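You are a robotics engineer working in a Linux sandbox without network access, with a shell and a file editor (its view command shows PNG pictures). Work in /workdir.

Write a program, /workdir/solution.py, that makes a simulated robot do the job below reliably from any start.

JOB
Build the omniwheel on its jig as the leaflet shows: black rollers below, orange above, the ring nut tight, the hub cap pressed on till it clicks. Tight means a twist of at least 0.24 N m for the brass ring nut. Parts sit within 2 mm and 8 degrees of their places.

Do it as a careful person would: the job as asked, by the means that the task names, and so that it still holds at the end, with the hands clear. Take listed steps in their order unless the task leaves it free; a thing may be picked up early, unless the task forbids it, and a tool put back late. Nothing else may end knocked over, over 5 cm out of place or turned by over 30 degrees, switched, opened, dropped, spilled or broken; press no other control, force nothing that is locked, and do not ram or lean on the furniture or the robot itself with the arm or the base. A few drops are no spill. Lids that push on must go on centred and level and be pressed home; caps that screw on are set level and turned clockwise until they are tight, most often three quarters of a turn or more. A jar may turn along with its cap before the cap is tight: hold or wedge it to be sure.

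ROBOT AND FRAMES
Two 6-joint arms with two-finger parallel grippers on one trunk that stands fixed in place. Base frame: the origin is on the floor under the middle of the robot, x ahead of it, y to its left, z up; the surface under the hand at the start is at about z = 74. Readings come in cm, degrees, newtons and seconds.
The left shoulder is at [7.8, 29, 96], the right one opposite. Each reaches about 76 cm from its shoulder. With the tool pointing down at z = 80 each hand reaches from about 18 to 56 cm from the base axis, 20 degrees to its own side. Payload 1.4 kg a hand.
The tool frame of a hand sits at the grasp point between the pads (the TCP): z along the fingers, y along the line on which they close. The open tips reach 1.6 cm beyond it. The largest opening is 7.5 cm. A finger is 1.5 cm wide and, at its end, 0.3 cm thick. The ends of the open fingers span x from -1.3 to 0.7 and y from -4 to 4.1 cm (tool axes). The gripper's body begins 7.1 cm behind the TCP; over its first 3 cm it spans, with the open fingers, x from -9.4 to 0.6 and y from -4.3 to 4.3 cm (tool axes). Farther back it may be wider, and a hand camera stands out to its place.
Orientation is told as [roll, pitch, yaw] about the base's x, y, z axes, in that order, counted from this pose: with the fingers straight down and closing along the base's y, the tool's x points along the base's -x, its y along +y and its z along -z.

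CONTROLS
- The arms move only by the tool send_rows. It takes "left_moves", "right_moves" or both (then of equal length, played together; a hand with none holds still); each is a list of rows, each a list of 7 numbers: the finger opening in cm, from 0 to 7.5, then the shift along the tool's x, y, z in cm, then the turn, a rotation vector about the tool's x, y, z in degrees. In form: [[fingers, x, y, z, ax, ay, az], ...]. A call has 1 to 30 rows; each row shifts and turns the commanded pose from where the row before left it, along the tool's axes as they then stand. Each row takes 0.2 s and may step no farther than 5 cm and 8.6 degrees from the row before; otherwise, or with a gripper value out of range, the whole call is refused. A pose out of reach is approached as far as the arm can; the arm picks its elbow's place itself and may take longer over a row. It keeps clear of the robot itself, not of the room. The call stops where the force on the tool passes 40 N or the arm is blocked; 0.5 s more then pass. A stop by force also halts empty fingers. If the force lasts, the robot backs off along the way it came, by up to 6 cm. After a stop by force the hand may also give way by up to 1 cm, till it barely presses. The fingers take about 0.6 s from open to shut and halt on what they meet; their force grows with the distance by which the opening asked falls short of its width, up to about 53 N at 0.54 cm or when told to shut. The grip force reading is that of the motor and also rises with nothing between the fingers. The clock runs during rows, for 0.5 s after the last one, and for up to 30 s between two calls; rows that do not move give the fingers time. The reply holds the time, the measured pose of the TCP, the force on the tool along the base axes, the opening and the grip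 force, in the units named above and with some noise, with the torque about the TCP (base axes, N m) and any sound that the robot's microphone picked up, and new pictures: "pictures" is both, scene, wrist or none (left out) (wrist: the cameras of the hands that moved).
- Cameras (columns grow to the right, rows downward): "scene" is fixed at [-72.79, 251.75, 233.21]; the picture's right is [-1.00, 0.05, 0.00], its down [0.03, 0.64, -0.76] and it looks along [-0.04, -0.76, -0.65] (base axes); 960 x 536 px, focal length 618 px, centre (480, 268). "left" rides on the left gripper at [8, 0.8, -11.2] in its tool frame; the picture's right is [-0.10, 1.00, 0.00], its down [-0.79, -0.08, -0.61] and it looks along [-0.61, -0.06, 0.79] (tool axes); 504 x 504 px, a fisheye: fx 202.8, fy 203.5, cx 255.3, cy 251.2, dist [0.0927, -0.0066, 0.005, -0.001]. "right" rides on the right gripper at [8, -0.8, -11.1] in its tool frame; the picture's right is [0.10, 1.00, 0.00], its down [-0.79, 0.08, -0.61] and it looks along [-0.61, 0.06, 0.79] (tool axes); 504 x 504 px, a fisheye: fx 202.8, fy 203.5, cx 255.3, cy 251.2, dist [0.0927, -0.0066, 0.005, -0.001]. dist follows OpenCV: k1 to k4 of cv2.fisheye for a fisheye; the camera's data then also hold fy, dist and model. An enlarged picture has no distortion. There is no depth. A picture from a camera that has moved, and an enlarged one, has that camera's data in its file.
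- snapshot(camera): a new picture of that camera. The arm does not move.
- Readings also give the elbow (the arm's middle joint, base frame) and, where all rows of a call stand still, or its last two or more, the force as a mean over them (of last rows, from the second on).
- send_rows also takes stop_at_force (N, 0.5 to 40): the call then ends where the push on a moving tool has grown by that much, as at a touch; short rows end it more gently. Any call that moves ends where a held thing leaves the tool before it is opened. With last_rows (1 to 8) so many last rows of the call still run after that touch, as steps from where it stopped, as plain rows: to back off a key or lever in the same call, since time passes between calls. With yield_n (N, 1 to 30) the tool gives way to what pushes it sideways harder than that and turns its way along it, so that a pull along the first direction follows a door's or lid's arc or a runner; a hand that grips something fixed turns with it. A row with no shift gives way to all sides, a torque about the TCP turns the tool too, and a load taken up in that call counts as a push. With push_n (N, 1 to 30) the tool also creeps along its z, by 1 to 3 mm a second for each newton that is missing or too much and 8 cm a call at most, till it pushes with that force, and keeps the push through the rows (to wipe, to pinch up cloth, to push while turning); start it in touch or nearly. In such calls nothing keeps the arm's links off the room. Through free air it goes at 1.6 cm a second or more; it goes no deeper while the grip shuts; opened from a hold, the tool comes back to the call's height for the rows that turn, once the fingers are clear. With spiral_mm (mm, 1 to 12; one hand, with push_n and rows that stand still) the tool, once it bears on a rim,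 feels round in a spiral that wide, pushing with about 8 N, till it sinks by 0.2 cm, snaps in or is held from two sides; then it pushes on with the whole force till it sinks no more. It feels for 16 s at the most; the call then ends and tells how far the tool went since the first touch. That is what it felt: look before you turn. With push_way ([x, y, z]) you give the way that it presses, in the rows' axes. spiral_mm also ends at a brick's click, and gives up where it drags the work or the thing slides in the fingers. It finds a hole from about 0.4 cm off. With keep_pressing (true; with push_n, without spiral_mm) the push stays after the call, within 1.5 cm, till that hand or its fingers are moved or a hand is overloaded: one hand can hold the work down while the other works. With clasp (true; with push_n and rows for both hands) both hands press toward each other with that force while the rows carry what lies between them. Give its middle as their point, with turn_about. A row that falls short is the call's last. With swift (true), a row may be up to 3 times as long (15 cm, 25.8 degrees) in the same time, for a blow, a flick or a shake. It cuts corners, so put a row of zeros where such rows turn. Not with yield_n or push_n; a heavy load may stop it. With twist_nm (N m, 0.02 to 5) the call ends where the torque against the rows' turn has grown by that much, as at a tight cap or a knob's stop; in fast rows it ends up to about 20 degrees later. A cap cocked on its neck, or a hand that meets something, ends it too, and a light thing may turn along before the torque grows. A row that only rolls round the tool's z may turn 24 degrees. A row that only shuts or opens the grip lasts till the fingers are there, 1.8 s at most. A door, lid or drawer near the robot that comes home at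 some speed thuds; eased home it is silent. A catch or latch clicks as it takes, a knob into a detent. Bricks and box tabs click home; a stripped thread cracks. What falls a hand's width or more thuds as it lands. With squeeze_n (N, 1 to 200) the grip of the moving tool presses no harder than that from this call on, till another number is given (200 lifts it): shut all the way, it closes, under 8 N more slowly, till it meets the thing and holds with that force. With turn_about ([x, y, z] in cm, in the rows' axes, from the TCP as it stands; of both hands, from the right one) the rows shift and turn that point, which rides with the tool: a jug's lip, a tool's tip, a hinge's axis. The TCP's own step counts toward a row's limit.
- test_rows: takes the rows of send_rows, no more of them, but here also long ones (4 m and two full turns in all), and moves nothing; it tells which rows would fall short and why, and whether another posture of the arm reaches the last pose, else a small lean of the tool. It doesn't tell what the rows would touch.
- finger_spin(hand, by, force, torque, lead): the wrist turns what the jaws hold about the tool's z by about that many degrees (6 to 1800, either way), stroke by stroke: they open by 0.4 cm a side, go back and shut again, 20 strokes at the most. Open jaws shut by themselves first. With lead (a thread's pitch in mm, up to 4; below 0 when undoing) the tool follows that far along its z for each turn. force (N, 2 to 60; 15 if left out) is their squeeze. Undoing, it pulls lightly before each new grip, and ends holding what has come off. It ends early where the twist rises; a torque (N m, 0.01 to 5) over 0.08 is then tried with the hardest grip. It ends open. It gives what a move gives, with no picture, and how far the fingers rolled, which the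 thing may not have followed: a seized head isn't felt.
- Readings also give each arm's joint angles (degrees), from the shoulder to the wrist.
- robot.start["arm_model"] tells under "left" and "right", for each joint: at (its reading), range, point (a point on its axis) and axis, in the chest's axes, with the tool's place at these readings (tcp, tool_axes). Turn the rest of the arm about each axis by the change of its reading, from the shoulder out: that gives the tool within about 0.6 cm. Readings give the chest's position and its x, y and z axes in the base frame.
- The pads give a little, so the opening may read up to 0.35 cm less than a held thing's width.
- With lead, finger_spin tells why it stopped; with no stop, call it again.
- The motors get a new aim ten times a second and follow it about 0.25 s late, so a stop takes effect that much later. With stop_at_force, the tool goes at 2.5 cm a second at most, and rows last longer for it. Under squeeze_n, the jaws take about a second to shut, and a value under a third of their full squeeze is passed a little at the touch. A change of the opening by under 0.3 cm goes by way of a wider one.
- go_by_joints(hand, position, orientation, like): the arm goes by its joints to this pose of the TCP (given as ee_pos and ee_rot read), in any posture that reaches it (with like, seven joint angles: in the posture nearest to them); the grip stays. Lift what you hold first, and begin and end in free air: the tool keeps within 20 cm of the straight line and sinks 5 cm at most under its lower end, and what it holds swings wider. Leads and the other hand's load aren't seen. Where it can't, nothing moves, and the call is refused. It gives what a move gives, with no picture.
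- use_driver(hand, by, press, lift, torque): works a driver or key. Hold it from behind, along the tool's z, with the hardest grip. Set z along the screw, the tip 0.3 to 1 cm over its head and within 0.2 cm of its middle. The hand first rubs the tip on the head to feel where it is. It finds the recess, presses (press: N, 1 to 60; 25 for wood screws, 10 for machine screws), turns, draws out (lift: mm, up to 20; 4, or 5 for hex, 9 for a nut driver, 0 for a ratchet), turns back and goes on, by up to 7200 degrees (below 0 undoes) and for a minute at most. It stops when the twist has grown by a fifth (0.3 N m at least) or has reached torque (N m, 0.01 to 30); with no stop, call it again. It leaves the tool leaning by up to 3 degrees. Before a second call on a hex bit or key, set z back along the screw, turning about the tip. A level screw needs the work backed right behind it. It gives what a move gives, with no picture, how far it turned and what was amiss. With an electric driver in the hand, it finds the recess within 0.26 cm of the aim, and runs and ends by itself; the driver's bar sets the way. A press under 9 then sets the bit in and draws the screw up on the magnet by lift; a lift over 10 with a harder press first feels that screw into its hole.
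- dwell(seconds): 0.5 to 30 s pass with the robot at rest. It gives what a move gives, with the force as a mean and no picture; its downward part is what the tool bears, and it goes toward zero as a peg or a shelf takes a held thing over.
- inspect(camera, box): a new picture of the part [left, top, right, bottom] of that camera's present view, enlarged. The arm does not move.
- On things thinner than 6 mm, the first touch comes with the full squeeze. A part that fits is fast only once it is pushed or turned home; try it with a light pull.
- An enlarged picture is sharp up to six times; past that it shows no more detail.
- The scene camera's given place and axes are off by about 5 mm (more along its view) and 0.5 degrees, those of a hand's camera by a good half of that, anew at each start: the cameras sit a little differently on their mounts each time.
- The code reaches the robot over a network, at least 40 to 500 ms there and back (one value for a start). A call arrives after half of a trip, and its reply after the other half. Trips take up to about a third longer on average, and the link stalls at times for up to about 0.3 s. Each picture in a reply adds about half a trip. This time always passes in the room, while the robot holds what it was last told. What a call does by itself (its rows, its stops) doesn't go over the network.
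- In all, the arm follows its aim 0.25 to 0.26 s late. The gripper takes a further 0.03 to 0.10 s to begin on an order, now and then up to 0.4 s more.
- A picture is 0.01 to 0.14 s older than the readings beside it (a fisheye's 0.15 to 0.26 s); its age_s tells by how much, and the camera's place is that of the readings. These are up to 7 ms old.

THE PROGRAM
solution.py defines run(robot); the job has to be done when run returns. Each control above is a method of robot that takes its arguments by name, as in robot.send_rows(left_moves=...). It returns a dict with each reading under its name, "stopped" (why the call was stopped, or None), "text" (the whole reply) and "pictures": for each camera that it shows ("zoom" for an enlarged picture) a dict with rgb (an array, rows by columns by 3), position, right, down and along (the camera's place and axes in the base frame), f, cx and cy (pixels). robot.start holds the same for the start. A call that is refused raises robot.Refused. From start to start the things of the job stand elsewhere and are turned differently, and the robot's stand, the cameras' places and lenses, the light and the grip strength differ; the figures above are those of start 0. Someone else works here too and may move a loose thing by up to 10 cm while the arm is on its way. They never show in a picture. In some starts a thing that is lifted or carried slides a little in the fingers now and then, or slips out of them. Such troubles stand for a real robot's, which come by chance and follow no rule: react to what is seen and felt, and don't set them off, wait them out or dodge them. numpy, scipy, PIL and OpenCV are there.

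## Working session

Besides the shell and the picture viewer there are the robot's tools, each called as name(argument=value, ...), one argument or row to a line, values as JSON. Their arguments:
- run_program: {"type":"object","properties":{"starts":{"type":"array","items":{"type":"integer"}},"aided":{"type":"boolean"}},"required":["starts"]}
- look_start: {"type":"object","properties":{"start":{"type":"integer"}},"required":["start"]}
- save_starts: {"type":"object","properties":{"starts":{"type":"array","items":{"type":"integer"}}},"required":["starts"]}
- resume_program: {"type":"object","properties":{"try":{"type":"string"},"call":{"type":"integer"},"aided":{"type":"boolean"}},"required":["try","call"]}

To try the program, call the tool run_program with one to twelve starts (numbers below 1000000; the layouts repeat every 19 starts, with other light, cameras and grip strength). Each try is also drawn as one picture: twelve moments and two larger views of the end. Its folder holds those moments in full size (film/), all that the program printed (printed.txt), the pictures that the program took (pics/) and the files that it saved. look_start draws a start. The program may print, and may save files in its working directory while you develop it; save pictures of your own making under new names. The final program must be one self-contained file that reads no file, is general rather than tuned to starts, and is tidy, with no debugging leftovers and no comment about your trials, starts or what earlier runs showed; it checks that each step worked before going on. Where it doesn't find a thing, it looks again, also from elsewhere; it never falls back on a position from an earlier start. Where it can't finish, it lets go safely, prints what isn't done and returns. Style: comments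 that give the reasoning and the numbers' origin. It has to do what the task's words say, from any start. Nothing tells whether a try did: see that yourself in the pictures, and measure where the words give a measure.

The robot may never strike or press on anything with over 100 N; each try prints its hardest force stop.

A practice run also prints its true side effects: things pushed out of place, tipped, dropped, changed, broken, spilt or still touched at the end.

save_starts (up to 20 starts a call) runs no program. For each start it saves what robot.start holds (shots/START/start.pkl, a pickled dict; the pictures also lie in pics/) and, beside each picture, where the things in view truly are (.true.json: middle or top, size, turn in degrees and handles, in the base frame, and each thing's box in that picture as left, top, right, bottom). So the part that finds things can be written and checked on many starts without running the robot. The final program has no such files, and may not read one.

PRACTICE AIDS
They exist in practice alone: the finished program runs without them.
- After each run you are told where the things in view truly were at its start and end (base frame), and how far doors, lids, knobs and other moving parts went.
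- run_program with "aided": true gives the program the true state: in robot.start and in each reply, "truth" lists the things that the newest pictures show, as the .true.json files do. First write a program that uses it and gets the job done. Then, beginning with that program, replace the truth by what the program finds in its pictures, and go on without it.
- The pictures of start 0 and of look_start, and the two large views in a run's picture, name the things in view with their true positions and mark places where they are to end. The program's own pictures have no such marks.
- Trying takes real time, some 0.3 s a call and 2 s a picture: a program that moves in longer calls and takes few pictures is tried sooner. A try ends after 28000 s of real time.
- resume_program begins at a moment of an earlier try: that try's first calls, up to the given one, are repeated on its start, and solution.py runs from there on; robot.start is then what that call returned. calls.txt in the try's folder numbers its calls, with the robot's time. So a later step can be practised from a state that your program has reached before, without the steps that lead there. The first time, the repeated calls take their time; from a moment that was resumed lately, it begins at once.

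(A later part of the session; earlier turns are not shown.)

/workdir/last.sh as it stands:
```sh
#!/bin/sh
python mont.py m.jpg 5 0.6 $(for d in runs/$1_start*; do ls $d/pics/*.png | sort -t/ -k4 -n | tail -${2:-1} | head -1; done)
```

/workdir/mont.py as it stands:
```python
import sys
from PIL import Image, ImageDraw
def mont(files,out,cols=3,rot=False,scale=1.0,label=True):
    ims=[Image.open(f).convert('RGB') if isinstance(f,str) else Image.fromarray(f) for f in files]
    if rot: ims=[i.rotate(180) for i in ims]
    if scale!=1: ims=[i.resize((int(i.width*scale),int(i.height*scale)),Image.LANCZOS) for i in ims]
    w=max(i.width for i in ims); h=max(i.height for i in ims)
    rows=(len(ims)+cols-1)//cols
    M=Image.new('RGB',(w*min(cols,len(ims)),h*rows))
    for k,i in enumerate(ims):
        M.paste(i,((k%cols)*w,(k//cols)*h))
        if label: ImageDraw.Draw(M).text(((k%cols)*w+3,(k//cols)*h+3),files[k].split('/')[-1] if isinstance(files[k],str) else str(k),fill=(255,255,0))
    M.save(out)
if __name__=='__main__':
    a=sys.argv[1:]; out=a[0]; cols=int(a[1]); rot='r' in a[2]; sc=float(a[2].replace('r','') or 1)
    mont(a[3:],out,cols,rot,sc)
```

View /workdir/m.jpg

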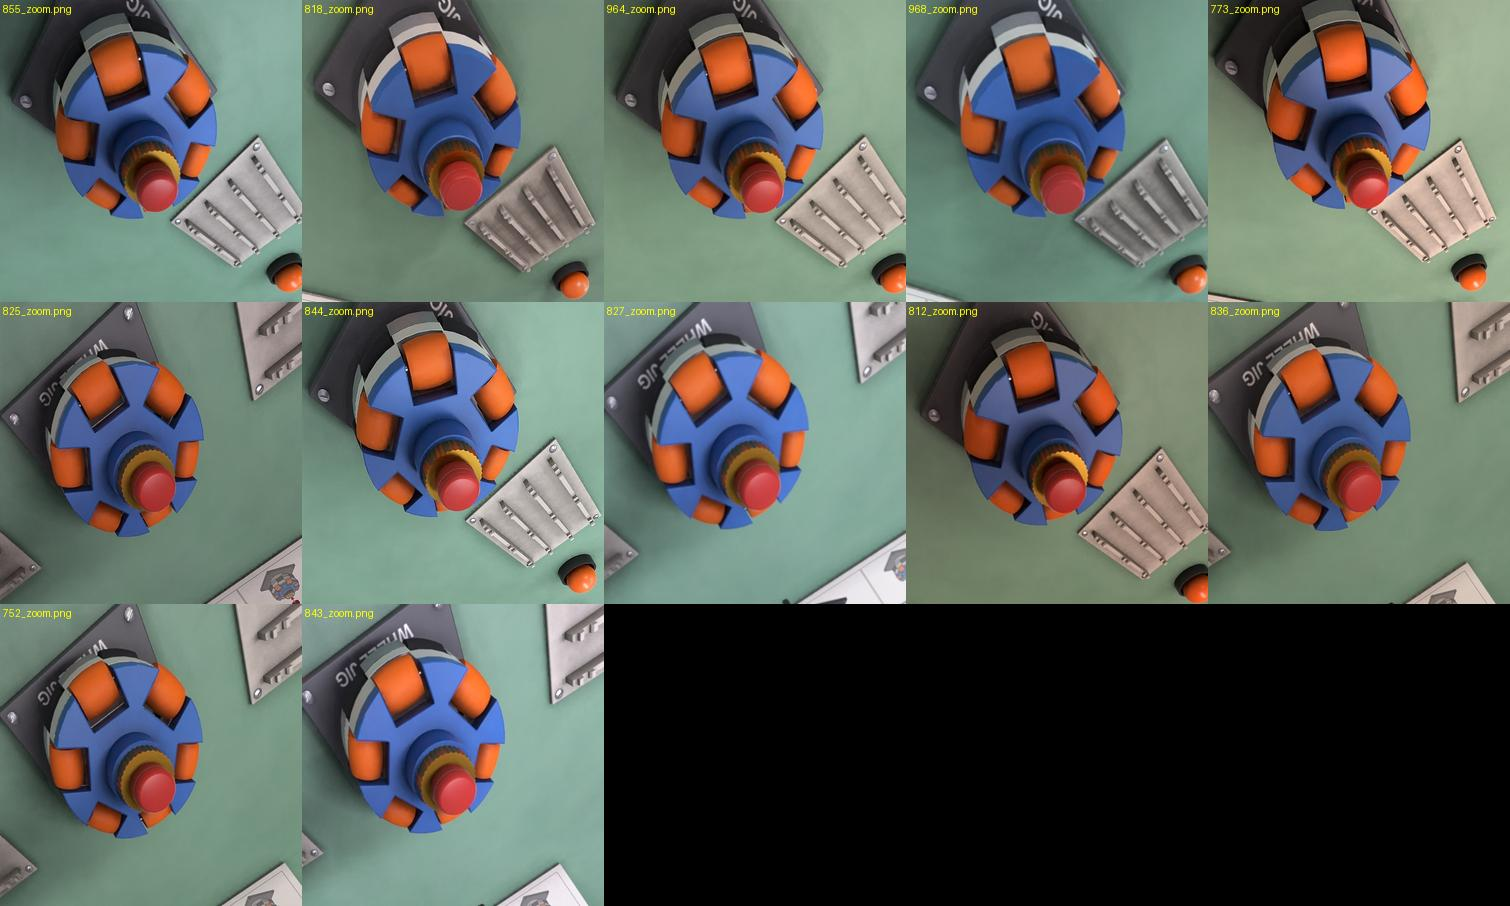

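run_program(
  starts=[254,255,256,257,258,259,261,262,31415,123457,555001,700123],
  aided=false,
)

```text
start 254: the program ran to its end; ended at 1534 s after 838 calls; force stops 0; side effects: none; picture: runs/060_start254/film.png
truly, at the start (base frame, cm): wheel hub middle [38.5, 22.1, 78.2], turned 79.0 degrees; grey lower disc middle [74.8, 28.8, 74.6], turned 168.0 degrees; white middle disc middle [61.5, 16.5, 75.1], turned -90.0 degrees; blue top disc middle [65.9, -9.1, 75.3], turned 103.0 degrees; black barrel roller middle [55.9, 25.8, 75.0], turned 136.0 degrees; black barrel roller middle [63.0, 1.3, 75.0], turned -29.0 degrees; black barrel roller middle [36.7, 29.5, 75.0], turned 41.0 degrees; black barrel roller middle [61.5, 27.3, 75.0], turned 161.0 degrees; black barrel roller middle [63.8, 5.9, 75.0], turned 16.0 degrees; black barrel roller middle [41.1, -4.4, 75.0], turned 1.0 degrees; orange barrel roller middle [51.4, -34.7, 75.0], turned 163.0 degrees; orange barrel roller middle [33.7, -8.2, 75.0], turned 161.0 degrees; orange barrel roller middle [53.1, 12.0, 75.0], turned -26.0 degrees; orange barrel roller middle [43.7, 13.0, 75.0], turned -174.0 degrees; orange barrel roller middle [36.8, 9.8, 75.0], turned 136.0 degrees; orange barrel roller middle [56.9, -20.7, 75.0], turned 44.0 degrees
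truly, at the end (base frame, cm): wheel hub middle [48.0, 5.0, 80.6], turned 88.0 degrees; grey lower disc middle [48.0, 5.0, 77.7], turned 86.0 degrees; white middle disc middle [48.0, 5.0, 79.5], turned -93.0 degrees; blue top disc middle [48.0, 5.0, 81.8], turned 147.0 degrees; black barrel roller middle [44.4, 3.2, 78.2], turned 116.0 degrees; black barrel roller middle [51.3, 2.7, 78.2], turned -123.0 degrees; black barrel roller middle [44.7, 7.2, 78.2], turned -124.0 degrees; black barrel roller middle [48.2, 9.0, 78.2], turned 177.0 degrees; black barrel roller middle [51.6, 6.8, 78.2], turned 117.0 degrees; black barrel roller middle [47.7, 1.0, 78.2], turned -3.0 degrees; orange barrel roller middle [49.7, 1.4, 80.4], turned -153.0 degrees; orange barrel roller middle [45.8, 1.7, 80.4], turned 147.0 degrees; orange barrel roller middle [52.0, 4.7, 80.4], turned -94.0 degrees; orange barrel roller middle [46.2, 8.6, 80.4], turned -153.0 degrees; orange barrel roller middle [44.0, 5.3, 80.3], turned 86.0 degrees; orange barrel roller middle [50.2, 8.3, 80.4], turned 146.0 degrees
The omniwheel is built: all parts sit, the ring nut is tight and the hub cap is on.

start 255: the program ran to its end; ended at 1356 s after 720 calls; force stops 0; side effects: none; picture: runs/060_start255/film.png
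truly, at the start (base frame, cm): wheel hub middle [57.1, 8.8, 78.2], turned -46.0 degrees; grey lower disc middle [67.4, 36.3, 74.6], turned 2.0 degrees; white middle disc middle [67.5, 13.3, 75.1], turned -102.0 degrees; blue top disc middle [64.2, -2.4, 75.3], turned 145.0 degrees; black barrel roller middle [38.2, 17.9, 75.0], turned -59.0 degrees; black barrel roller middle [41.7, 37.7, 75.0], turned -11.0 degrees; black barrel roller middle [53.8, -4.6, 75.0], turned -29.0 degrees; black barrel roller middle [47.2, 9.6, 75.8], turned 82.0 degrees; black barrel roller middle [31.5, 28.8, 75.0], turned 53.0 degrees; black barrel roller middle [37.8, 3.6, 75.0], turned 95.0 degrees; orange barrel roller middle [43.5, -3.3, 75.0], turned -131.0 degrees; orange barrel roller middle [57.7, -36.8, 75.0], turned -95.0 degrees; orange barrel roller middle [35.3, -5.9, 75.0], turned 18.0 degrees; orange barrel roller middle [33.6, -18.3, 75.0], turned 158.0 degrees; orange barrel roller middle [30.3, 7.5, 75.0], turned 39.0 degrees; orange barrel roller middle [34.8, -24.0, 75.0], turned -83.0 degrees
truly, at the end (base frame, cm): wheel hub middle [48.0, 5.0, 80.6], turned -92.0 degrees; grey lower disc middle [48.0, 5.0, 77.7], turned -94.0 degrees; white middle disc middle [48.0, 5.0, 79.5], turned -94.0 degrees; blue top disc middle [48.0, 5.0, 81.8], turned 147.0 degrees; black barrel roller middle [48.3, 9.0, 78.2], turned -4.0 degrees; black barrel roller middle [51.6, 6.7, 78.2], turned -64.0 degrees; black barrel roller middle [51.3, 2.8, 78.2], turned 56.0 degrees; black barrel roller middle [44.5, 3.2, 78.2], turned 117.0 degrees; black barrel roller middle [44.7, 7.2, 78.2], turned -124.0 degrees; black barrel roller middle [47.7, 1.0, 78.2], turned -4.0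 degrees; orange barrel roller middle [49.8, 1.4, 80.4], turned -154.0 degrees; orange barrel roller middle [52.0, 4.8, 80.4], turned 86.0 degrees; orange barrel roller middle [45.8, 1.7, 80.4], turned -34.0 degrees; orange barrel roller middle [50.2, 8.3, 80.4], turned 146.0 degrees; orange barrel roller middle [44.0, 5.3, 80.4], turned -94.0 degrees; orange barrel roller middle [46.3, 8.6, 80.4], turned 26.0 degrees
The omniwheel is built: all parts sit, the ring nut is tight and the hub cap is on.

start 256: the program ran to its end; ended at 1430 s after 709 calls; force stops 0; side effects: none; picture: runs/060_start256/film.png
truly, at the start (base frame, cm): wheel hub middle [37.7, 11.8, 78.2], turned -112.0 degrees; grey lower disc middle [66.5, 34.3, 74.6], turned 90.0 degrees; white middle disc middle [58.7, 22.6, 75.1], turned 3.0 degrees; blue top disc middle [59.5, 2.8, 75.3], turned -113.0 degrees; black barrel roller middle [68.4, 26.2, 75.0], turned 49.0 degrees; black barrel roller middle [61.8, 13.3, 75.0], turned -73.0 degrees; black barrel roller middle [57.5, 38.0, 75.0], turned -137.0 degrees; black barrel roller middle [69.5, 5.9, 75.0], turned 142.0 degrees; black barrel roller middle [35.2, 3.5, 75.0], turned -157.0 degrees; black barrel roller middle [28.7, 24.5, 75.0], turned 104.0 degrees; orange barrel roller middle [31.9, 13.2, 75.0], turned 81.0 degrees; orange barrel roller middle [51.5, -22.7, 75.0], turned -145.0 degrees; orange barrel roller middle [74.1, -17.4, 75.0], turned 132.0 degrees; orange barrel roller middle [70.6, 17.5, 75.0], turned 79.0 degrees; orange barrel roller middle [62.1, -9.0, 75.0], turned 120.0 degrees; orange barrel roller middle [37.9, -2.7, 75.0], turned -154.0 degrees
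truly, at the end (base frame, cm): wheel hub middle [48.0, 10.0, 80.6], turned -92.0 degrees; grey lower disc middle [48.0, 10.0, 77.7], turned 87.0 degrees; white middle disc middle [48.0, 10.0, 79.5], turned -33.0 degrees; blue top disc middle [48.0, 10.0, 81.8], turned -93.0 degrees; black barrel roller middle [51.4, 7.9, 78.2], turned 57.0 degrees; black barrel roller middle [47.8, 6.0, 78.2], turned -2.0 degrees; black barrel roller middle [44.5, 8.1, 78.2], turned 117.0 degrees; black barrel roller middle [51.5, 11.8, 78.2], turned 117.0 degrees; black barrel roller middle [48.1, 14.0, 78.2], turned 177.0 degrees; black barrel roller middle [44.6, 12.1, 78.2], turned -123.0 degrees; orange barrel roller middle [46.2, 13.5, 80.4], turned -153.0 degrees; orange barrel roller middle [49.8, 6.4, 80.4], turned -153.0 degrees; orange barrel roller middle [52.0, 9.7, 80.4], turned 88.0 degrees; orange barrel roller middle [50.1, 13.3, 80.4], turned 147.0 degrees; orange barrel roller middle [45.8, 6.7, 80.4], turned 148.0 degrees; orange barrel roller middle [44.0, 10.2, 80.4], turned 87.0 degrees
The omniwheel is built: all parts sit, the ring nut is tight and the hub cap is on.

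start 257: the program ran to its end; ended at 1581 s after 861 calls; force stops 0; side effects: none; picture: runs/060_start257/film.png
truly, at the start (base frame, cm): wheel hub middle [55.7, -22.5, 78.2], turned 12.0 degrees; grey lower disc middle [60.3, 22.2, 74.6], turned -75.0 degrees; white middle disc middle [28.6, 3.2, 75.1], turned 77.0 degrees; blue top disc middle [66.8, -0.4, 75.3], turned -118.0 degrees; black barrel roller middle [37.1, 19.4, 75.0], turned 61.0 degrees; black barrel roller middle [36.5, 24.7, 75.0], turned 99.0 degrees; black barrel roller middle [41.1, 31.2, 75.0], turned 32.0 degrees; black barrel roller middle [59.6, 5.6, 75.0], turned 106.0 degrees; black barrel roller middle [71.5, 33.9, 75.0], turned 158.0 degrees; orange barrel roller middle [38.2, 6.8, 75.0], turned -65.0 degrees; orange barrel roller middle [31.1, -11.2, 75.0], turned -62.0 degrees; orange barrel roller middle [59.8, -16.9, 75.0], turned 70.0 degrees; orange barrel roller middle [60.0, 10.0, 75.0], turned -85.0 degrees; orange barrel roller middle [36.2, 12.7, 75.0], turned 91.0 degrees; orange barrel roller middle [58.7, -11.9, 75.0], turned -26.0 degrees; brass ring nut middle [43.7, 2.4, 74.4], turned -83.0 degrees
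truly, at the end (base frame, cm): wheel hub middle [48.0, 10.0, 80.6], turned 88.0 degrees; grey lower disc middle [48.0, 10.0, 77.7], turned -95.0 degrees; white middle disc middle [48.0, 10.0, 79.5], turned 84.0 degrees; blue top disc middle [48.0, 10.0, 81.8], turned -96.0 degrees; black barrel roller middle [47.6, 6.0, 78.2], turned -5.0 degrees; black barrel roller middle [51.6, 11.6, 78.2], turned -65.0 degrees; black barrel roller middle [44.8, 12.3, 78.2], turned -126.0 degrees; black barrel roller middle [48.4, 13.9, 78.2], turned -5.0 degrees; black barrel roller middle [44.4, 8.3, 78.2], turned 114.0 degrees; black barrel roller middle [51.2, 7.7, 78.2], turned -125.0 degrees; orange barrel roller middle [44.1, 10.4, 80.4], turned -96.0 degrees; orange barrel roller middle [45.6, 6.8, 80.4], turned 144.0 degrees; orange barrel roller middle [49.6, 6.3, 80.4], turned 24.0 degrees; orange barrel roller middle [50.3, 13.3, 80.4], turned -36.0 degrees; orange barrel roller middle [46.3, 13.6, 80.4], turned -155.0 degrees; orange barrel roller middle [52.0, 9.6, 80.4], turned 84.0 degrees
The omniwheel is built: all parts sit, the ring nut is tight and the hub cap is on.

start 258: the program ran to its end; ended at 1473 s after 765 calls; force stops 0; side effects: none; picture: runs/060_start258/film.png
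truly, at the start (base frame, cm): wheel hub middle [39.2, 18.3, 78.2], turned 170.0 degrees; grey lower disc middle [64.6, 34.4, 74.6], turned -86.0 degrees; white middle disc middle [60.3, 19.3, 75.1], turned -86.0 degrees; blue top disc middle [58.7, -3.7, 75.3], turned -179.0 degrees; black barrel roller middle [55.7, 37.8, 75.0], turned -110.0 degrees; black barrel roller middle [70.1, 11.4, 75.0], turned -47.0 degrees; black barrel roller middle [47.0, 14.0, 75.8], turned 28.0 degrees; black barrel roller middle [39.0, 41.5, 75.0], turned 88.0 degrees; black barrel roller middle [56.0, 31.2, 75.0], turned -139.0 degrees; black barrel roller middle [64.5, 9.0, 75.0], turned -100.0 degrees; orange barrel roller middle [68.7, -3.0, 75.0], turned 41.0 degrees; orange barrel roller middle [37.7, -10.6, 75.0], turned 159.0 degrees; orange barrel roller middle [62.0, -27.8, 75.0], turned 173.0 degrees; orange barrel roller middle [55.4, -21.9, 75.0], turned 102.0 degrees; orange barrel roller middle [58.3, 8.9, 75.0], turned -133.0 degrees; orange barrel roller middle [60.1, -12.9, 75.0], turned -90.0 degrees
truly, at the end (base frame, cm): grey lower disc middle [48.0, 10.0, 77.7], turned -92.0 degrees; white middle disc middle [48.0, 10.0, 79.5], turned -93.0 degrees; blue top disc middle [48.0, 10.0, 81.8], turned -153.0 degrees; black barrel roller middle [51.5, 11.9, 78.2], turned -62.0 degrees; black barrel roller middle [47.8, 6.0, 78.2], turned -2.0 degrees; black barrel roller middle [44.6, 12.1, 78.2], turned 58.0 degrees; black barrel roller middle [48.1, 14.0, 78.2], turned 178.0 degrees; black barrel roller middle [44.4, 8.2, 78.2], turned -63.0 degrees; orange barrel roller middle [52.0, 9.8, 80.4], turned 87.0 degrees; orange barrel roller middle [44.0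, 10.1, 80.4], turned -92.0 degrees; orange barrel roller middle [49.8, 6.4, 80.4], turned -152.0 degrees; orange barrel roller middle [45.9, 6.6, 80.4], turned -33.0 degrees; orange barrel roller middle [46.2, 13.5, 80.4], turned -153.0 degrees; orange barrel roller middle [50.1, 13.4, 80.4], turned -33.0 degrees; brass ring nut middle [48.0, 10.0, 83.5], turned 110.0 degrees; red hub cap middle [48.0, 10.0, 84.9], turned 102.0 degrees
The omniwheel is built: all parts sit, the ring nut is tight and the hub cap is on.

start 259: the program ran to its end; ended at 1665 s after 862 calls; force stops 0; side effects: none; picture: runs/060_start259/film.png
truly, at the start (base frame, cm): wheel hub middle [37.5, 15.1, 78.2], turned -14.0 degrees; grey lower disc middle [71.2, 33.6, 74.6], turned 165.0 degrees; white middle disc middle [67.4, 16.8, 75.1], turned -87.0 degrees; blue top disc middle [71.3, -4.0, 75.3], turned 151.0 degrees; black barrel roller middle [45.9, 7.8, 75.0], turned 157.0 degrees; black barrel roller middle [51.7, -4.5, 75.0], turned 39.0 degrees; black barrel roller middle [69.1, 7.4, 75.0], turned -35.0 degrees; black barrel roller middle [43.4, 14.8, 75.0], turned -89.0 degrees; black barrel roller middle [59.5, -3.1, 75.0], turned -162.0 degrees; black barrel roller middle [40.5, 23.1, 75.0], turned 40.0 degrees; orange barrel roller middle [45.5, -0.7, 75.0], turned -54.0 degrees; orange barrel roller middle [65.6, -20.6, 75.0], turned -80.0 degrees; orange barrel roller middle [44.1, -15.3, 75.0], turned -68.0 degrees; orange barrel roller middle [47.9, -32.0, 75.0], turned 12.0 degrees; orange barrel roller middle [56.7, -30.6, 75.0], turned 54.0 degrees; orange barrel roller middle [38.5, -18.8, 75.0], turned -99.0 degrees
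truly, at the end (base frame, cm): wheel hub middle [53.0, 5.0, 80.6], turned 28.0 degrees; grey lower disc middle [53.0, 5.0, 77.7], turned 146.0 degrees; white middle disc middle [53.0, 5.0, 79.5], turned -95.0 degrees; blue top disc middle [53.0, 5.0, 81.8], turned -155.0 degrees; black barrel roller middle [49.4, 3.2, 78.2], turned 115.0 degrees; black barrel roller middle [49.7, 7.2, 78.2], turned 56.0 degrees; black barrel roller middle [52.8, 1.0, 78.2], turned -4.0 degrees; orange barrel roller middle [49.0, 5.4, 80.4], turned -95.0 degrees; orange barrel roller middle [57.0, 4.6, 80.4], turned -95.0 degrees; orange barrel roller middle [51.3, 8.6, 80.4], turned 25.0 degrees; orange barrel roller middle [54.7, 1.4, 80.4], turned 25.0 degrees; orange barrel roller middle [55.3, 8.2, 80.4], turned 145.0 degrees; orange barrel roller middle [50.7, 1.8, 80.4], turned 145.0 degrees; brass ring nut middle [53.0, 5.0, 83.5], turned -140.0 degrees; red hub cap middle [53.0, 5.0, 84.9], turned 118.0 degrees; orange ball middle [54.0, 39.0, 76.5], turned -90.0 degrees
The omniwheel is built: all parts sit, the ring nut is tight and the hub cap is on.

start 261: the program ran to its end; ended at 1279 s after 683 calls; force stops 0; side effects: none; picture: runs/060_start261/film.png
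truly, at the start (base frame, cm): wheel hub middle [62.7, -23.7, 78.2], turned -18.0 degrees; grey lower disc middle [65.0, 39.6, 74.6], turned 107.0 degrees; white middle disc middle [65.3, 14.1, 75.1], turned -76.0 degrees; blue top disc middle [63.1, -1.8, 75.3], turned -28.0 degrees; black barrel roller middle [47.6, 39.7, 75.0], turned -43.0 degrees; black barrel roller middle [45.1, 31.9, 75.4], turned -73.0 degrees; black barrel roller middle [39.0, 10.8, 75.0], turned 172.0 degrees; black barrel roller middle [55.2, 18.9, 75.0], turned -138.0 degrees; black barrel roller middle [39.3, 19.8, 75.0], turned -55.0 degrees; black barrel roller middle [33.2, 18.0, 75.0], turned -140.0 degrees; orange barrel roller middle [53.2, 2.6, 75.0], turned -14.0 degrees; orange barrel roller middle [34.1, -18.6, 75.0], turned 49.0 degrees; orange barrel roller middle [57.3, -12.1, 75.0], turned -85.0 degrees; orange barrel roller middle [32.9, 11.2, 75.0], turned -115.0 degrees; orange barrel roller middle [33.2, -10.5, 75.0], turned -17.0 degrees; orange barrel roller middle [53.0, -22.4, 75.0], turned 160.0 degrees
truly, at the end (base frame, cm): wheel hub middle [48.0, 10.0, 80.6], turned 28.0 degrees; grey lower disc middle [48.0, 10.0, 77.7], turned 87.0 degrees; white middle disc middle [48.0, 10.0, 79.5], turned -93.0 degrees; blue top disc middle [48.0, 10.0, 81.8], turned -33.0 degrees; black barrel roller middle [47.8, 6.0, 78.2], turned 177.0 degrees; black barrel roller middle [48.2, 14.0, 78.2], turned 177.0 degrees; black barrel roller middle [51.5, 11.8, 78.2], turned -63.0 degrees; black barrel roller middle [44.5, 8.2, 78.2], turned -63.0 degrees; black barrel roller middle [44.7, 12.1, 78.2], turned -124.0 degrees; orange barrel roller middle [52.0, 9.7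, 80.4], turned -94.0 degrees; orange barrel roller middle [49.8, 6.4, 80.4], turned 27.0 degrees; orange barrel roller middle [50.3, 13.3, 80.4], turned -34.0 degrees; orange barrel roller middle [44.0, 10.3, 80.4], turned -93.0 degrees; orange barrel roller middle [45.8, 6.7, 80.4], turned -33.0 degrees; orange barrel roller middle [46.3, 13.6, 80.4], turned -153.0 degrees; brass ring nut middle [48.0, 10.0, 83.5], turned -83.0 degrees
The omniwheel is built: all parts sit, the ring nut is tight and the hub cap is on.

start 262: the program ran to its end; ended at 1514 s after 805 calls; force stops 0; side effects: none; picture: runs/060_start262/film.png
truly, at the start (base frame, cm): wheel hub middle [33.6, 23.0, 78.2], turned -96.0 degrees; grey lower disc middle [65.9, 34.4, 74.6], turned 71.0 degrees; white middle disc middle [65.9, 18.9, 75.1], turned -161.0 degrees; blue top disc middle [59.4, -12.5, 75.3], turned 47.0 degrees; black barrel roller middle [30.0, 29.1, 75.0], turned 142.0 degrees; black barrel roller middle [54.9, 12.8, 75.0], turned -31.0 degrees; black barrel roller middle [38.8, 32.2, 75.0], turned 99.0 degrees; black barrel roller middle [36.5, 3.8, 75.0], turned -17.0 degrees; black barrel roller middle [31.4, 4.2, 75.0], turned 10.0 degrees; orange barrel roller middle [52.2, -32.6, 75.0], turned 103.0 degrees; orange barrel roller middle [59.7, -23.9, 75.0], turned 115.0 degrees; orange barrel roller middle [57.2, 7.3, 75.0], turned 121.0 degrees; orange barrel roller middle [54.1, -23.0, 75.0], turned 20.0 degrees; orange barrel roller middle [26.7, -3.4, 75.9], turned -91.0 degrees; orange barrel roller middle [38.7, 9.4, 75.0], turned 66.0 degrees; brass ring nut middle [26.5, -2.1, 74.4], turned 178.0 degrees
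truly, at the end (base frame, cm): wheel hub middle [48.0, 5.0, 80.6], turned -92.0 degrees; grey lower disc middle [48.0, 5.0, 77.7], turned 28.0 degrees; white middle disc middle [48.0, 5.0, 79.5], turned 148.0 degrees; blue top disc middle [48.0, 5.0, 81.8], turned 88.0 degrees; black barrel roller middle [44.6, 7.1, 78.2], turned 58.0 degrees; black barrel roller middle [51.3, 2.9, 78.2], turned -122.0 degrees; black barrel roller middle [44.5, 3.1, 78.2], turned 118.0 degrees; black barrel roller middle [47.9, 1.0, 78.2], turned -1.0 degrees; orange barrel roller middle [50.1, 8.4, 80.4], turned 148.0 degrees; orange barrel roller middle [52.0, 4.9, 80.4], turned 88.0 degrees; orange barrel roller middle [45.9, 1.6, 80.4], turned 148.0 degrees; orange barrel roller middle [49.9, 1.5, 80.4], turned 28.0 degrees; orange barrel roller middle [46.1, 8.5, 80.4], turned 28.0 degrees; orange barrel roller middle [44.0, 5.2, 80.4], turned 88.0 degrees; brass ring nut middle [48.0, 5.0, 83.5], turned 143.0 degrees; red hub cap middle [48.0, 5.0, 84.9], turned 31.0 degrees
The omniwheel is built: all parts sit, the ring nut is tight and the hub cap is on.

start 31415: the program ran to its end; ended at 1402 s after 722 calls; force stops 0; side effects: none; picture: runs/060_start31415/film.png
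truly, at the start (base frame, cm): wheel hub middle [57.1, 8.7, 78.2], turned -46.0 degrees; grey lower disc middle [67.4, 36.3, 74.6], turned 2.0 degrees; white middle disc middle [67.5, 13.3, 75.1], turned -102.0 degrees; blue top disc middle [64.2, -2.4, 75.3], turned 145.0 degrees; black barrel roller middle [38.2, 17.9, 75.0], turned -59.0 degrees; black barrel roller middle [41.7, 37.7, 75.0], turned -11.0 degrees; black barrel roller middle [53.8, -4.6, 75.0], turned -29.0 degrees; black barrel roller middle [47.2, 9.6, 75.8], turned 82.0 degrees; black barrel roller middle [31.5, 28.8, 75.0], turned 53.0 degrees; black barrel roller middle [37.8, 3.6, 75.0], turned 95.0 degrees; orange barrel roller middle [43.5, -3.3, 75.0], turned -131.0 degrees; orange barrel roller middle [57.7, -36.9, 75.0], turned -95.0 degrees; orange barrel roller middle [35.3, -5.9, 75.0], turned 18.0 degrees; orange barrel roller middle [33.6, -18.3, 75.0], turned 158.0 degrees; orange barrel roller middle [30.3, 7.5, 75.0], turned 39.0 degrees; orange barrel roller middle [34.8, -24.1, 75.0], turned -83.0 degrees
truly, at the end (base frame, cm): wheel hub middle [48.0, 5.0, 80.6], turned -92.0 degrees; grey lower disc middle [48.0, 5.0, 77.7], turned -92.0 degrees; white middle disc middle [48.0, 5.0, 79.5], turned -92.0 degrees; blue top disc middle [48.0, 5.0, 81.8], turned 148.0 degrees; black barrel roller middle [47.9, 1.0, 78.2], turned -2.0 degrees; black barrel roller middle [51.4, 2.9, 78.2], turned 58.0 degrees; black barrel roller middle [44.5, 3.1, 78.2], turned 117.0 degrees; orange barrel roller middle [49.9, 1.5, 80.4], turned -152.0 degrees; orange barrel roller middle [52.0, 4.9, 80.4], turned 89.0 degrees; orange barrel roller middle [45.9, 1.6, 80.4], turned -32.0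 degrees; orange barrel roller middle [50.1, 8.4, 80.4], turned 148.0 degrees; orange barrel roller middle [44.0, 5.1, 80.4], turned -92.0 degrees; orange barrel roller middle [46.1, 8.5, 80.4], turned 28.0 degrees; brass ring nut middle [48.0, 5.0, 83.5], turned -166.0 degrees; red hub cap middle [48.0, 5.0, 84.9], turned -87.0 degrees; orange ball middle [49.0, 39.0, 76.5], turned -90.0 degrees
The omniwheel is built: all parts sit, the ring nut is tight and the hub cap is on.

start 123457: the program ran to its end; ended at 1192 s after 677 calls; force stops 0; side effects: none; picture: runs/060_start123457/film.png
truly, at the start (base frame, cm): wheel hub middle [62.7, -23.7, 78.2], turned -18.0 degrees; grey lower disc middle [65.0, 39.6, 74.6], turned 107.0 degrees; white middle disc middle [65.3, 14.1, 75.1], turned -76.0 degrees; blue top disc middle [63.1, -1.8, 75.3], turned -28.0 degrees; black barrel roller middle [47.6, 39.7, 75.0], turned -43.0 degrees; black barrel roller middle [45.1, 31.9, 75.4], turned -73.0 degrees; black barrel roller middle [39.0, 10.8, 75.0], turned 172.0 degrees; black barrel roller middle [55.2, 18.9, 75.0], turned -138.0 degrees; black barrel roller middle [39.3, 19.8, 75.0], turned -55.0 degrees; black barrel roller middle [33.2, 18.0, 75.0], turned -140.0 degrees; orange barrel roller middle [53.2, 2.6, 75.0], turned -14.0 degrees; orange barrel roller middle [34.1, -18.6, 75.0], turned 49.0 degrees; orange barrel roller middle [57.3, -12.1, 75.0], turned -85.0 degrees; orange barrel roller middle [32.9, 11.2, 75.0], turned -115.0 degrees; orange barrel roller middle [33.2, -10.5, 75.0], turned -17.0 degrees; brass ring nut middle [53.1, -28.1, 74.4], turned -104.0 degrees
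truly, at the end (base frame, cm): grey lower disc middle [48.0, 10.0, 77.7], turned 86.0 degrees; white middle disc middle [48.0, 10.0, 79.5], turned -93.0 degrees; blue top disc middle [48.0, 10.0, 81.8], turned -33.0 degrees; black barrel roller middle [51.4, 7.8, 78.2], turned -124.0 degrees; black barrel roller middle [47.8, 6.0, 78.2], turned 176.0 degrees; black barrel roller middle [48.3, 14.0, 78.2], turned 176.0 degrees; black barrel roller middle [51.6, 11.7, 78.2], turned -64.0 degrees; black barrel roller middle [44.4, 8.2, 78.2], turned -64.0 degrees; black barrel roller middle [44.7, 12.2, 78.2], turned -124.0 degrees; orange barrel roller middle [52.0, 9.7, 80.4], turned -93.0 degrees; orange barrel roller middle [49.8, 6.4, 80.4], turned 27.0 degrees; orange barrel roller middle [50.2, 13.3, 80.4], turned -33.0 degrees; orange barrel roller middle [44.1, 10.2, 80.4], turned -93.0 degrees; orange barrel roller middle [45.8, 6.6, 80.4], turned -33.0 degrees; orange barrel roller middle [46.3, 13.5, 80.3], turned -153.0 degrees; brass ring nut middle [48.0, 10.0, 83.5], turned -86.0 degrees
The omniwheel is built: all parts sit, the ring nut is tight and the hub cap is on.

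start 555001: the program ran to its end; ended at 1495 s after 786 calls; force stops 0; side effects: none; picture: runs/060_start555001/film.png
truly, at the start (base frame, cm): wheel hub middle [39.2, 18.3, 78.2], turned 170.0 degrees; grey lower disc middle [64.6, 34.4, 74.6], turned -86.0 degrees; white middle disc middle [60.3, 19.3, 75.1], turned -86.0 degrees; blue top disc middle [58.7, -3.7, 75.3], turned -179.0 degrees; black barrel roller middle [55.7, 37.8, 75.0], turned -110.0 degrees; black barrel roller middle [70.1, 11.4, 75.0], turned -47.0 degrees; black barrel roller middle [47.0, 14.0, 75.8], turned 28.0 degrees; black barrel roller middle [39.0, 41.5, 75.0], turned 88.0 degrees; black barrel roller middle [56.0, 31.2, 75.0], turned -139.0 degrees; black barrel roller middle [64.5, 9.0, 75.0], turned -100.0 degrees; orange barrel roller middle [68.7, -3.0, 75.0], turned 41.0 degrees; orange barrel roller middle [37.7, -10.6, 75.0], turned 159.0 degrees; orange barrel roller middle [62.0, -27.8, 75.0], turned 173.0 degrees; orange barrel roller middle [55.4, -21.9, 75.0], turned 102.0 degrees; orange barrel roller middle [58.3, 8.9, 75.0], turned -133.0 degrees; orange barrel roller middle [60.1, -12.9, 75.0], turned -90.0 degrees
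truly, at the end (base frame, cm): grey lower disc middle [48.0, 10.0, 77.7], turned -92.0 degrees; white middle disc middle [48.0, 10.0, 79.5], turned -92.0 degrees; blue top disc middle [48.0, 10.0, 81.8], turned -152.0 degrees; black barrel roller middle [51.4, 7.8, 78.2], turned 58.0 degrees; black barrel roller middle [47.9, 6.0, 78.2], turned -2.0 degrees; black barrel roller middle [44.7, 12.1, 78.2], turned 58.0 degrees; black barrel roller middle [48.2, 14.0, 78.2], turned 178.0 degrees; black barrel roller middle [44.5, 8.1, 78.2], turned -62.0 degrees; orange barrel roller middle [52.0, 9.8, 80.4], turned 88.0 degrees; orange barrel roller middle [44.0, 10.1, 80.4], turned -92.0 degrees; orange barrel roller middle [49.8, 6.5, 80.4], turned -152.0 degrees; orange barrel roller middle [45.9, 6.6, 80.4], turned 148.0 degrees; orange barrel roller middle [46.2, 13.5, 80.4], turned -153.0 degrees; orange barrel roller middle [50.1, 13.4, 80.4], turned -32.0 degrees; brass ring nut middle [48.0, 10.0, 83.5], turned 109.0 degrees; red hub cap middle [48.0, 10.0, 84.9], turned 110.0 degrees
The omniwheel is built: all parts sit, the ring nut is tight and the hub cap is on.

start 700123: the program ran to its end; ended at 1499 s after 844 calls; force stops 0; side effects: none; picture: runs/060_start700123/film.png
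truly, at the start (base frame, cm): wheel hub middle [39.2, 18.3, 78.2], turned 170.0 degrees; grey lower disc middle [64.6, 34.4, 74.6], turned -86.0 degrees; white middle disc middle [60.3, 19.3, 75.1], turned -86.0 degrees; blue top disc middle [58.7, -3.7, 75.3], turned -179.0 degrees; black barrel roller middle [55.7, 37.8, 75.0], turned -110.0 degrees; black barrel roller middle [70.1, 11.4, 75.0], turned -47.0 degrees; black barrel roller middle [47.0, 14.0, 75.8], turned 28.0 degrees; black barrel roller middle [39.0, 41.5, 75.0], turned 88.0 degrees; black barrel roller middle [56.0, 31.2, 75.0], turned -139.0 degrees; black barrel roller middle [64.5, 9.0, 75.0], turned -100.0 degrees; orange barrel roller middle [68.7, -3.0, 75.0], turned 41.0 degrees; orange barrel roller middle [37.7, -10.6, 75.0], turned 159.0 degrees; orange barrel roller middle [62.0, -27.8, 75.0], turned 173.0 degrees; orange barrel roller middle [55.4, -21.9, 75.0], turned 102.0 degrees; orange barrel roller middle [58.3, 8.9, 75.0], turned -133.0 degrees; orange barrel roller middle [60.1, -12.9, 75.0], turned -90.0 degrees
truly, at the end (base frame, cm): grey lower disc middle [48.0, 10.0, 77.7], turned -93.0 degrees; white middle disc middle [48.0, 10.0, 79.5], turned -92.0 degrees; blue top disc middle [48.0, 10.0, 81.8], turned -152.0 degrees; black barrel roller middle [51.5, 11.8, 78.2], turned -63.0 degrees; black barrel roller middle [47.8, 6.0, 78.2], turned -2.0 degrees; black barrel roller middle [44.7, 12.2, 78.2], turned 58.0 degrees; black barrel roller middle [48.2, 14.0, 78.2], turned 178.0 degrees; black barrel roller middle [44.5, 8.2, 78.2], turned -63.0 degrees; orange barrel roller middle [49.8, 6.5, 80.4], turned 28.0 degrees; orange barrel roller middle [44.0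, 10.2, 80.4], turned -92.0 degrees; orange barrel roller middle [50.1, 13.4, 80.4], turned -32.0 degrees; orange barrel roller middle [45.8, 6.7, 80.4], turned 148.0 degrees; orange barrel roller middle [46.2, 13.5, 80.4], turned -152.0 degrees; orange barrel roller middle [52.0, 9.8, 80.4], turned -92.0 degrees; brass ring nut middle [48.0, 10.0, 83.5], turned 101.0 degrees; red hub cap middle [48.0, 10.0, 84.9], turned 109.0 degrees
The omniwheel is built: all parts sit, the ring nut is tight and the hub cap is on.
```

```bash
cd /workdir && ./last.sh 060 && cmp solution.py runs/060_start254/solution.py && cmp solution.py runs/059_start244/solution.py && echo same; grep -n -i "start [0-9]\|trial\|debug\|TODO\|practice\|truth\|earlier run" solution.py; cat > t3.py <<'E'
import glob,os
from mont import mont
files=[]
for d in sorted(glob.glob('runs/059_*')+glob.glob('runs/060_*')):
    P=sorted(glob.glob(d+'/pics/*.png'),key=lambda f:int(os.path.basename(f).split('_')[0]))
    N=[int(os.path.basename(f).split('_')[0]) for f in P]
    wide=[k for k,f in enumerate(P) if 'zoom' not in f and N[k]>0][10:]
    ev=[k for n,k in enumerate(wide) if n==0 or k-wide[n-1]>3]
    print(d[5:],[(N[k],N[k]-N[k-1]) for k in ev])
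    files+=[P[k-1] for k in ev]
print(len(files))
mont(files,'m2.jpg',7,True,0.42)
E
python t3.py
```

```text
same
059_start244 [(150, 3)]
059_start245 []
059_start246 [(150, 13), (201, 2)]
059_start248 []
059_start249 []
059_start250 []
059_start251 []
059_start252 []
059_start253 []
059_start260 []
059_start266 []
059_start279 []
060_start123457 [(156, 2)]
060_start254 [(115, 13)]
060_start255 [(310, 2)]
060_start256 [(341, 2)]
060_start257 []
060_start258 []
060_start259 [(680, 10)]
060_start261 []
060_start262 [(106, 3), (681, 12)]
060_start31415 []
060_start555001 []
060_start700123 [(501, 2)]
11
```

View /workdir/m.jpg

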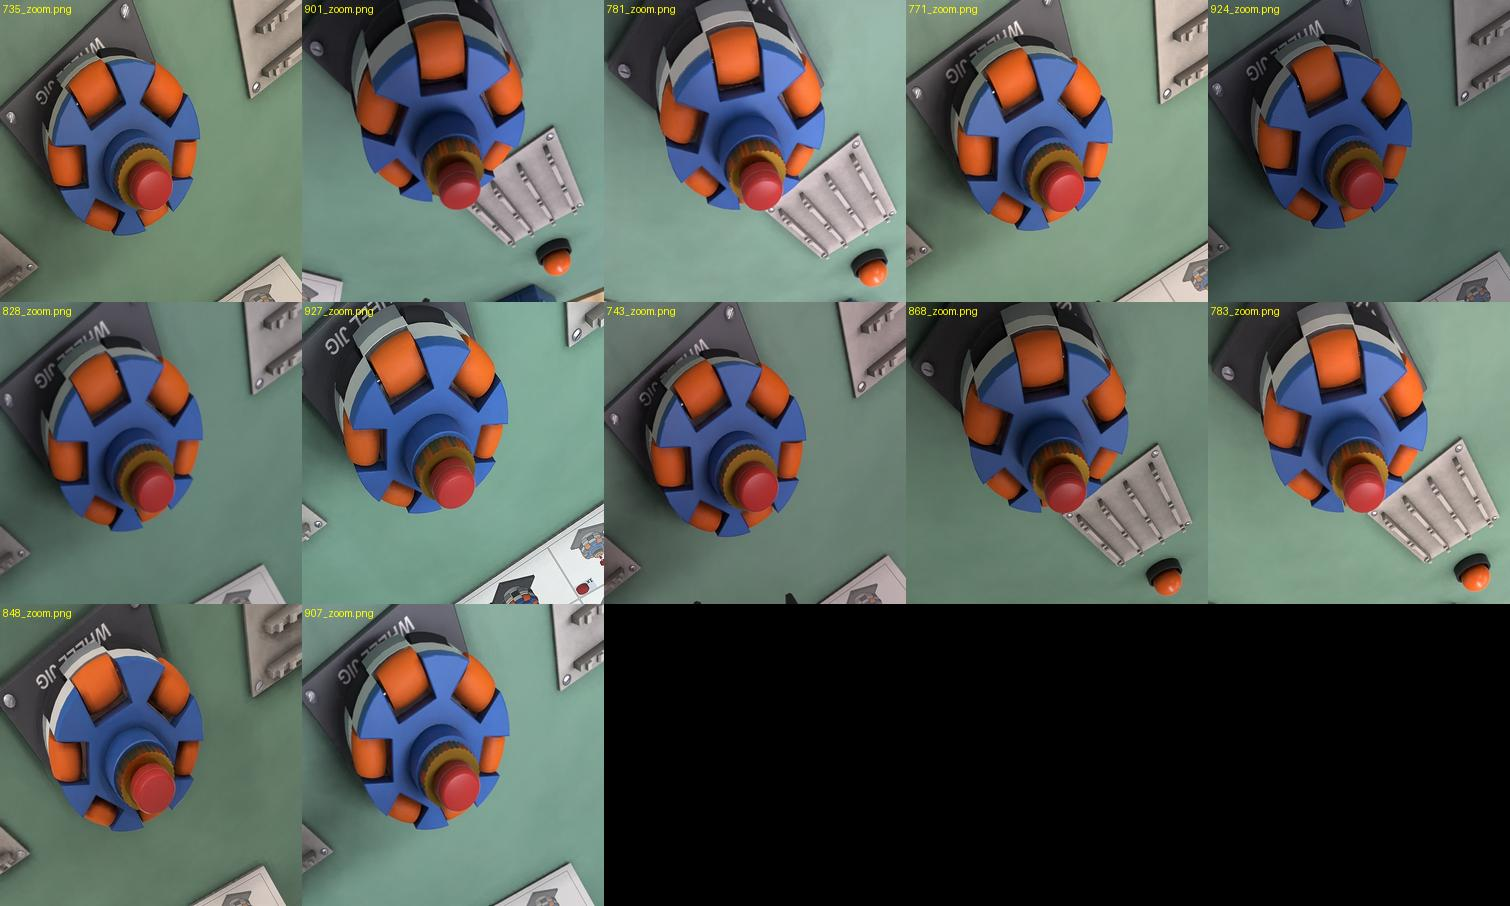

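View /workdir/m2.jpg

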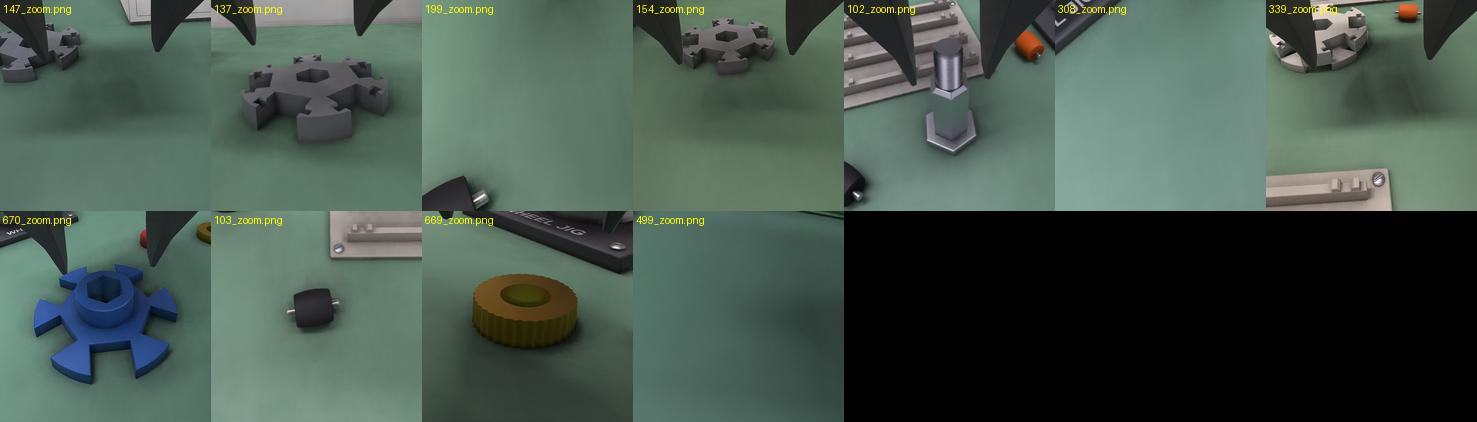

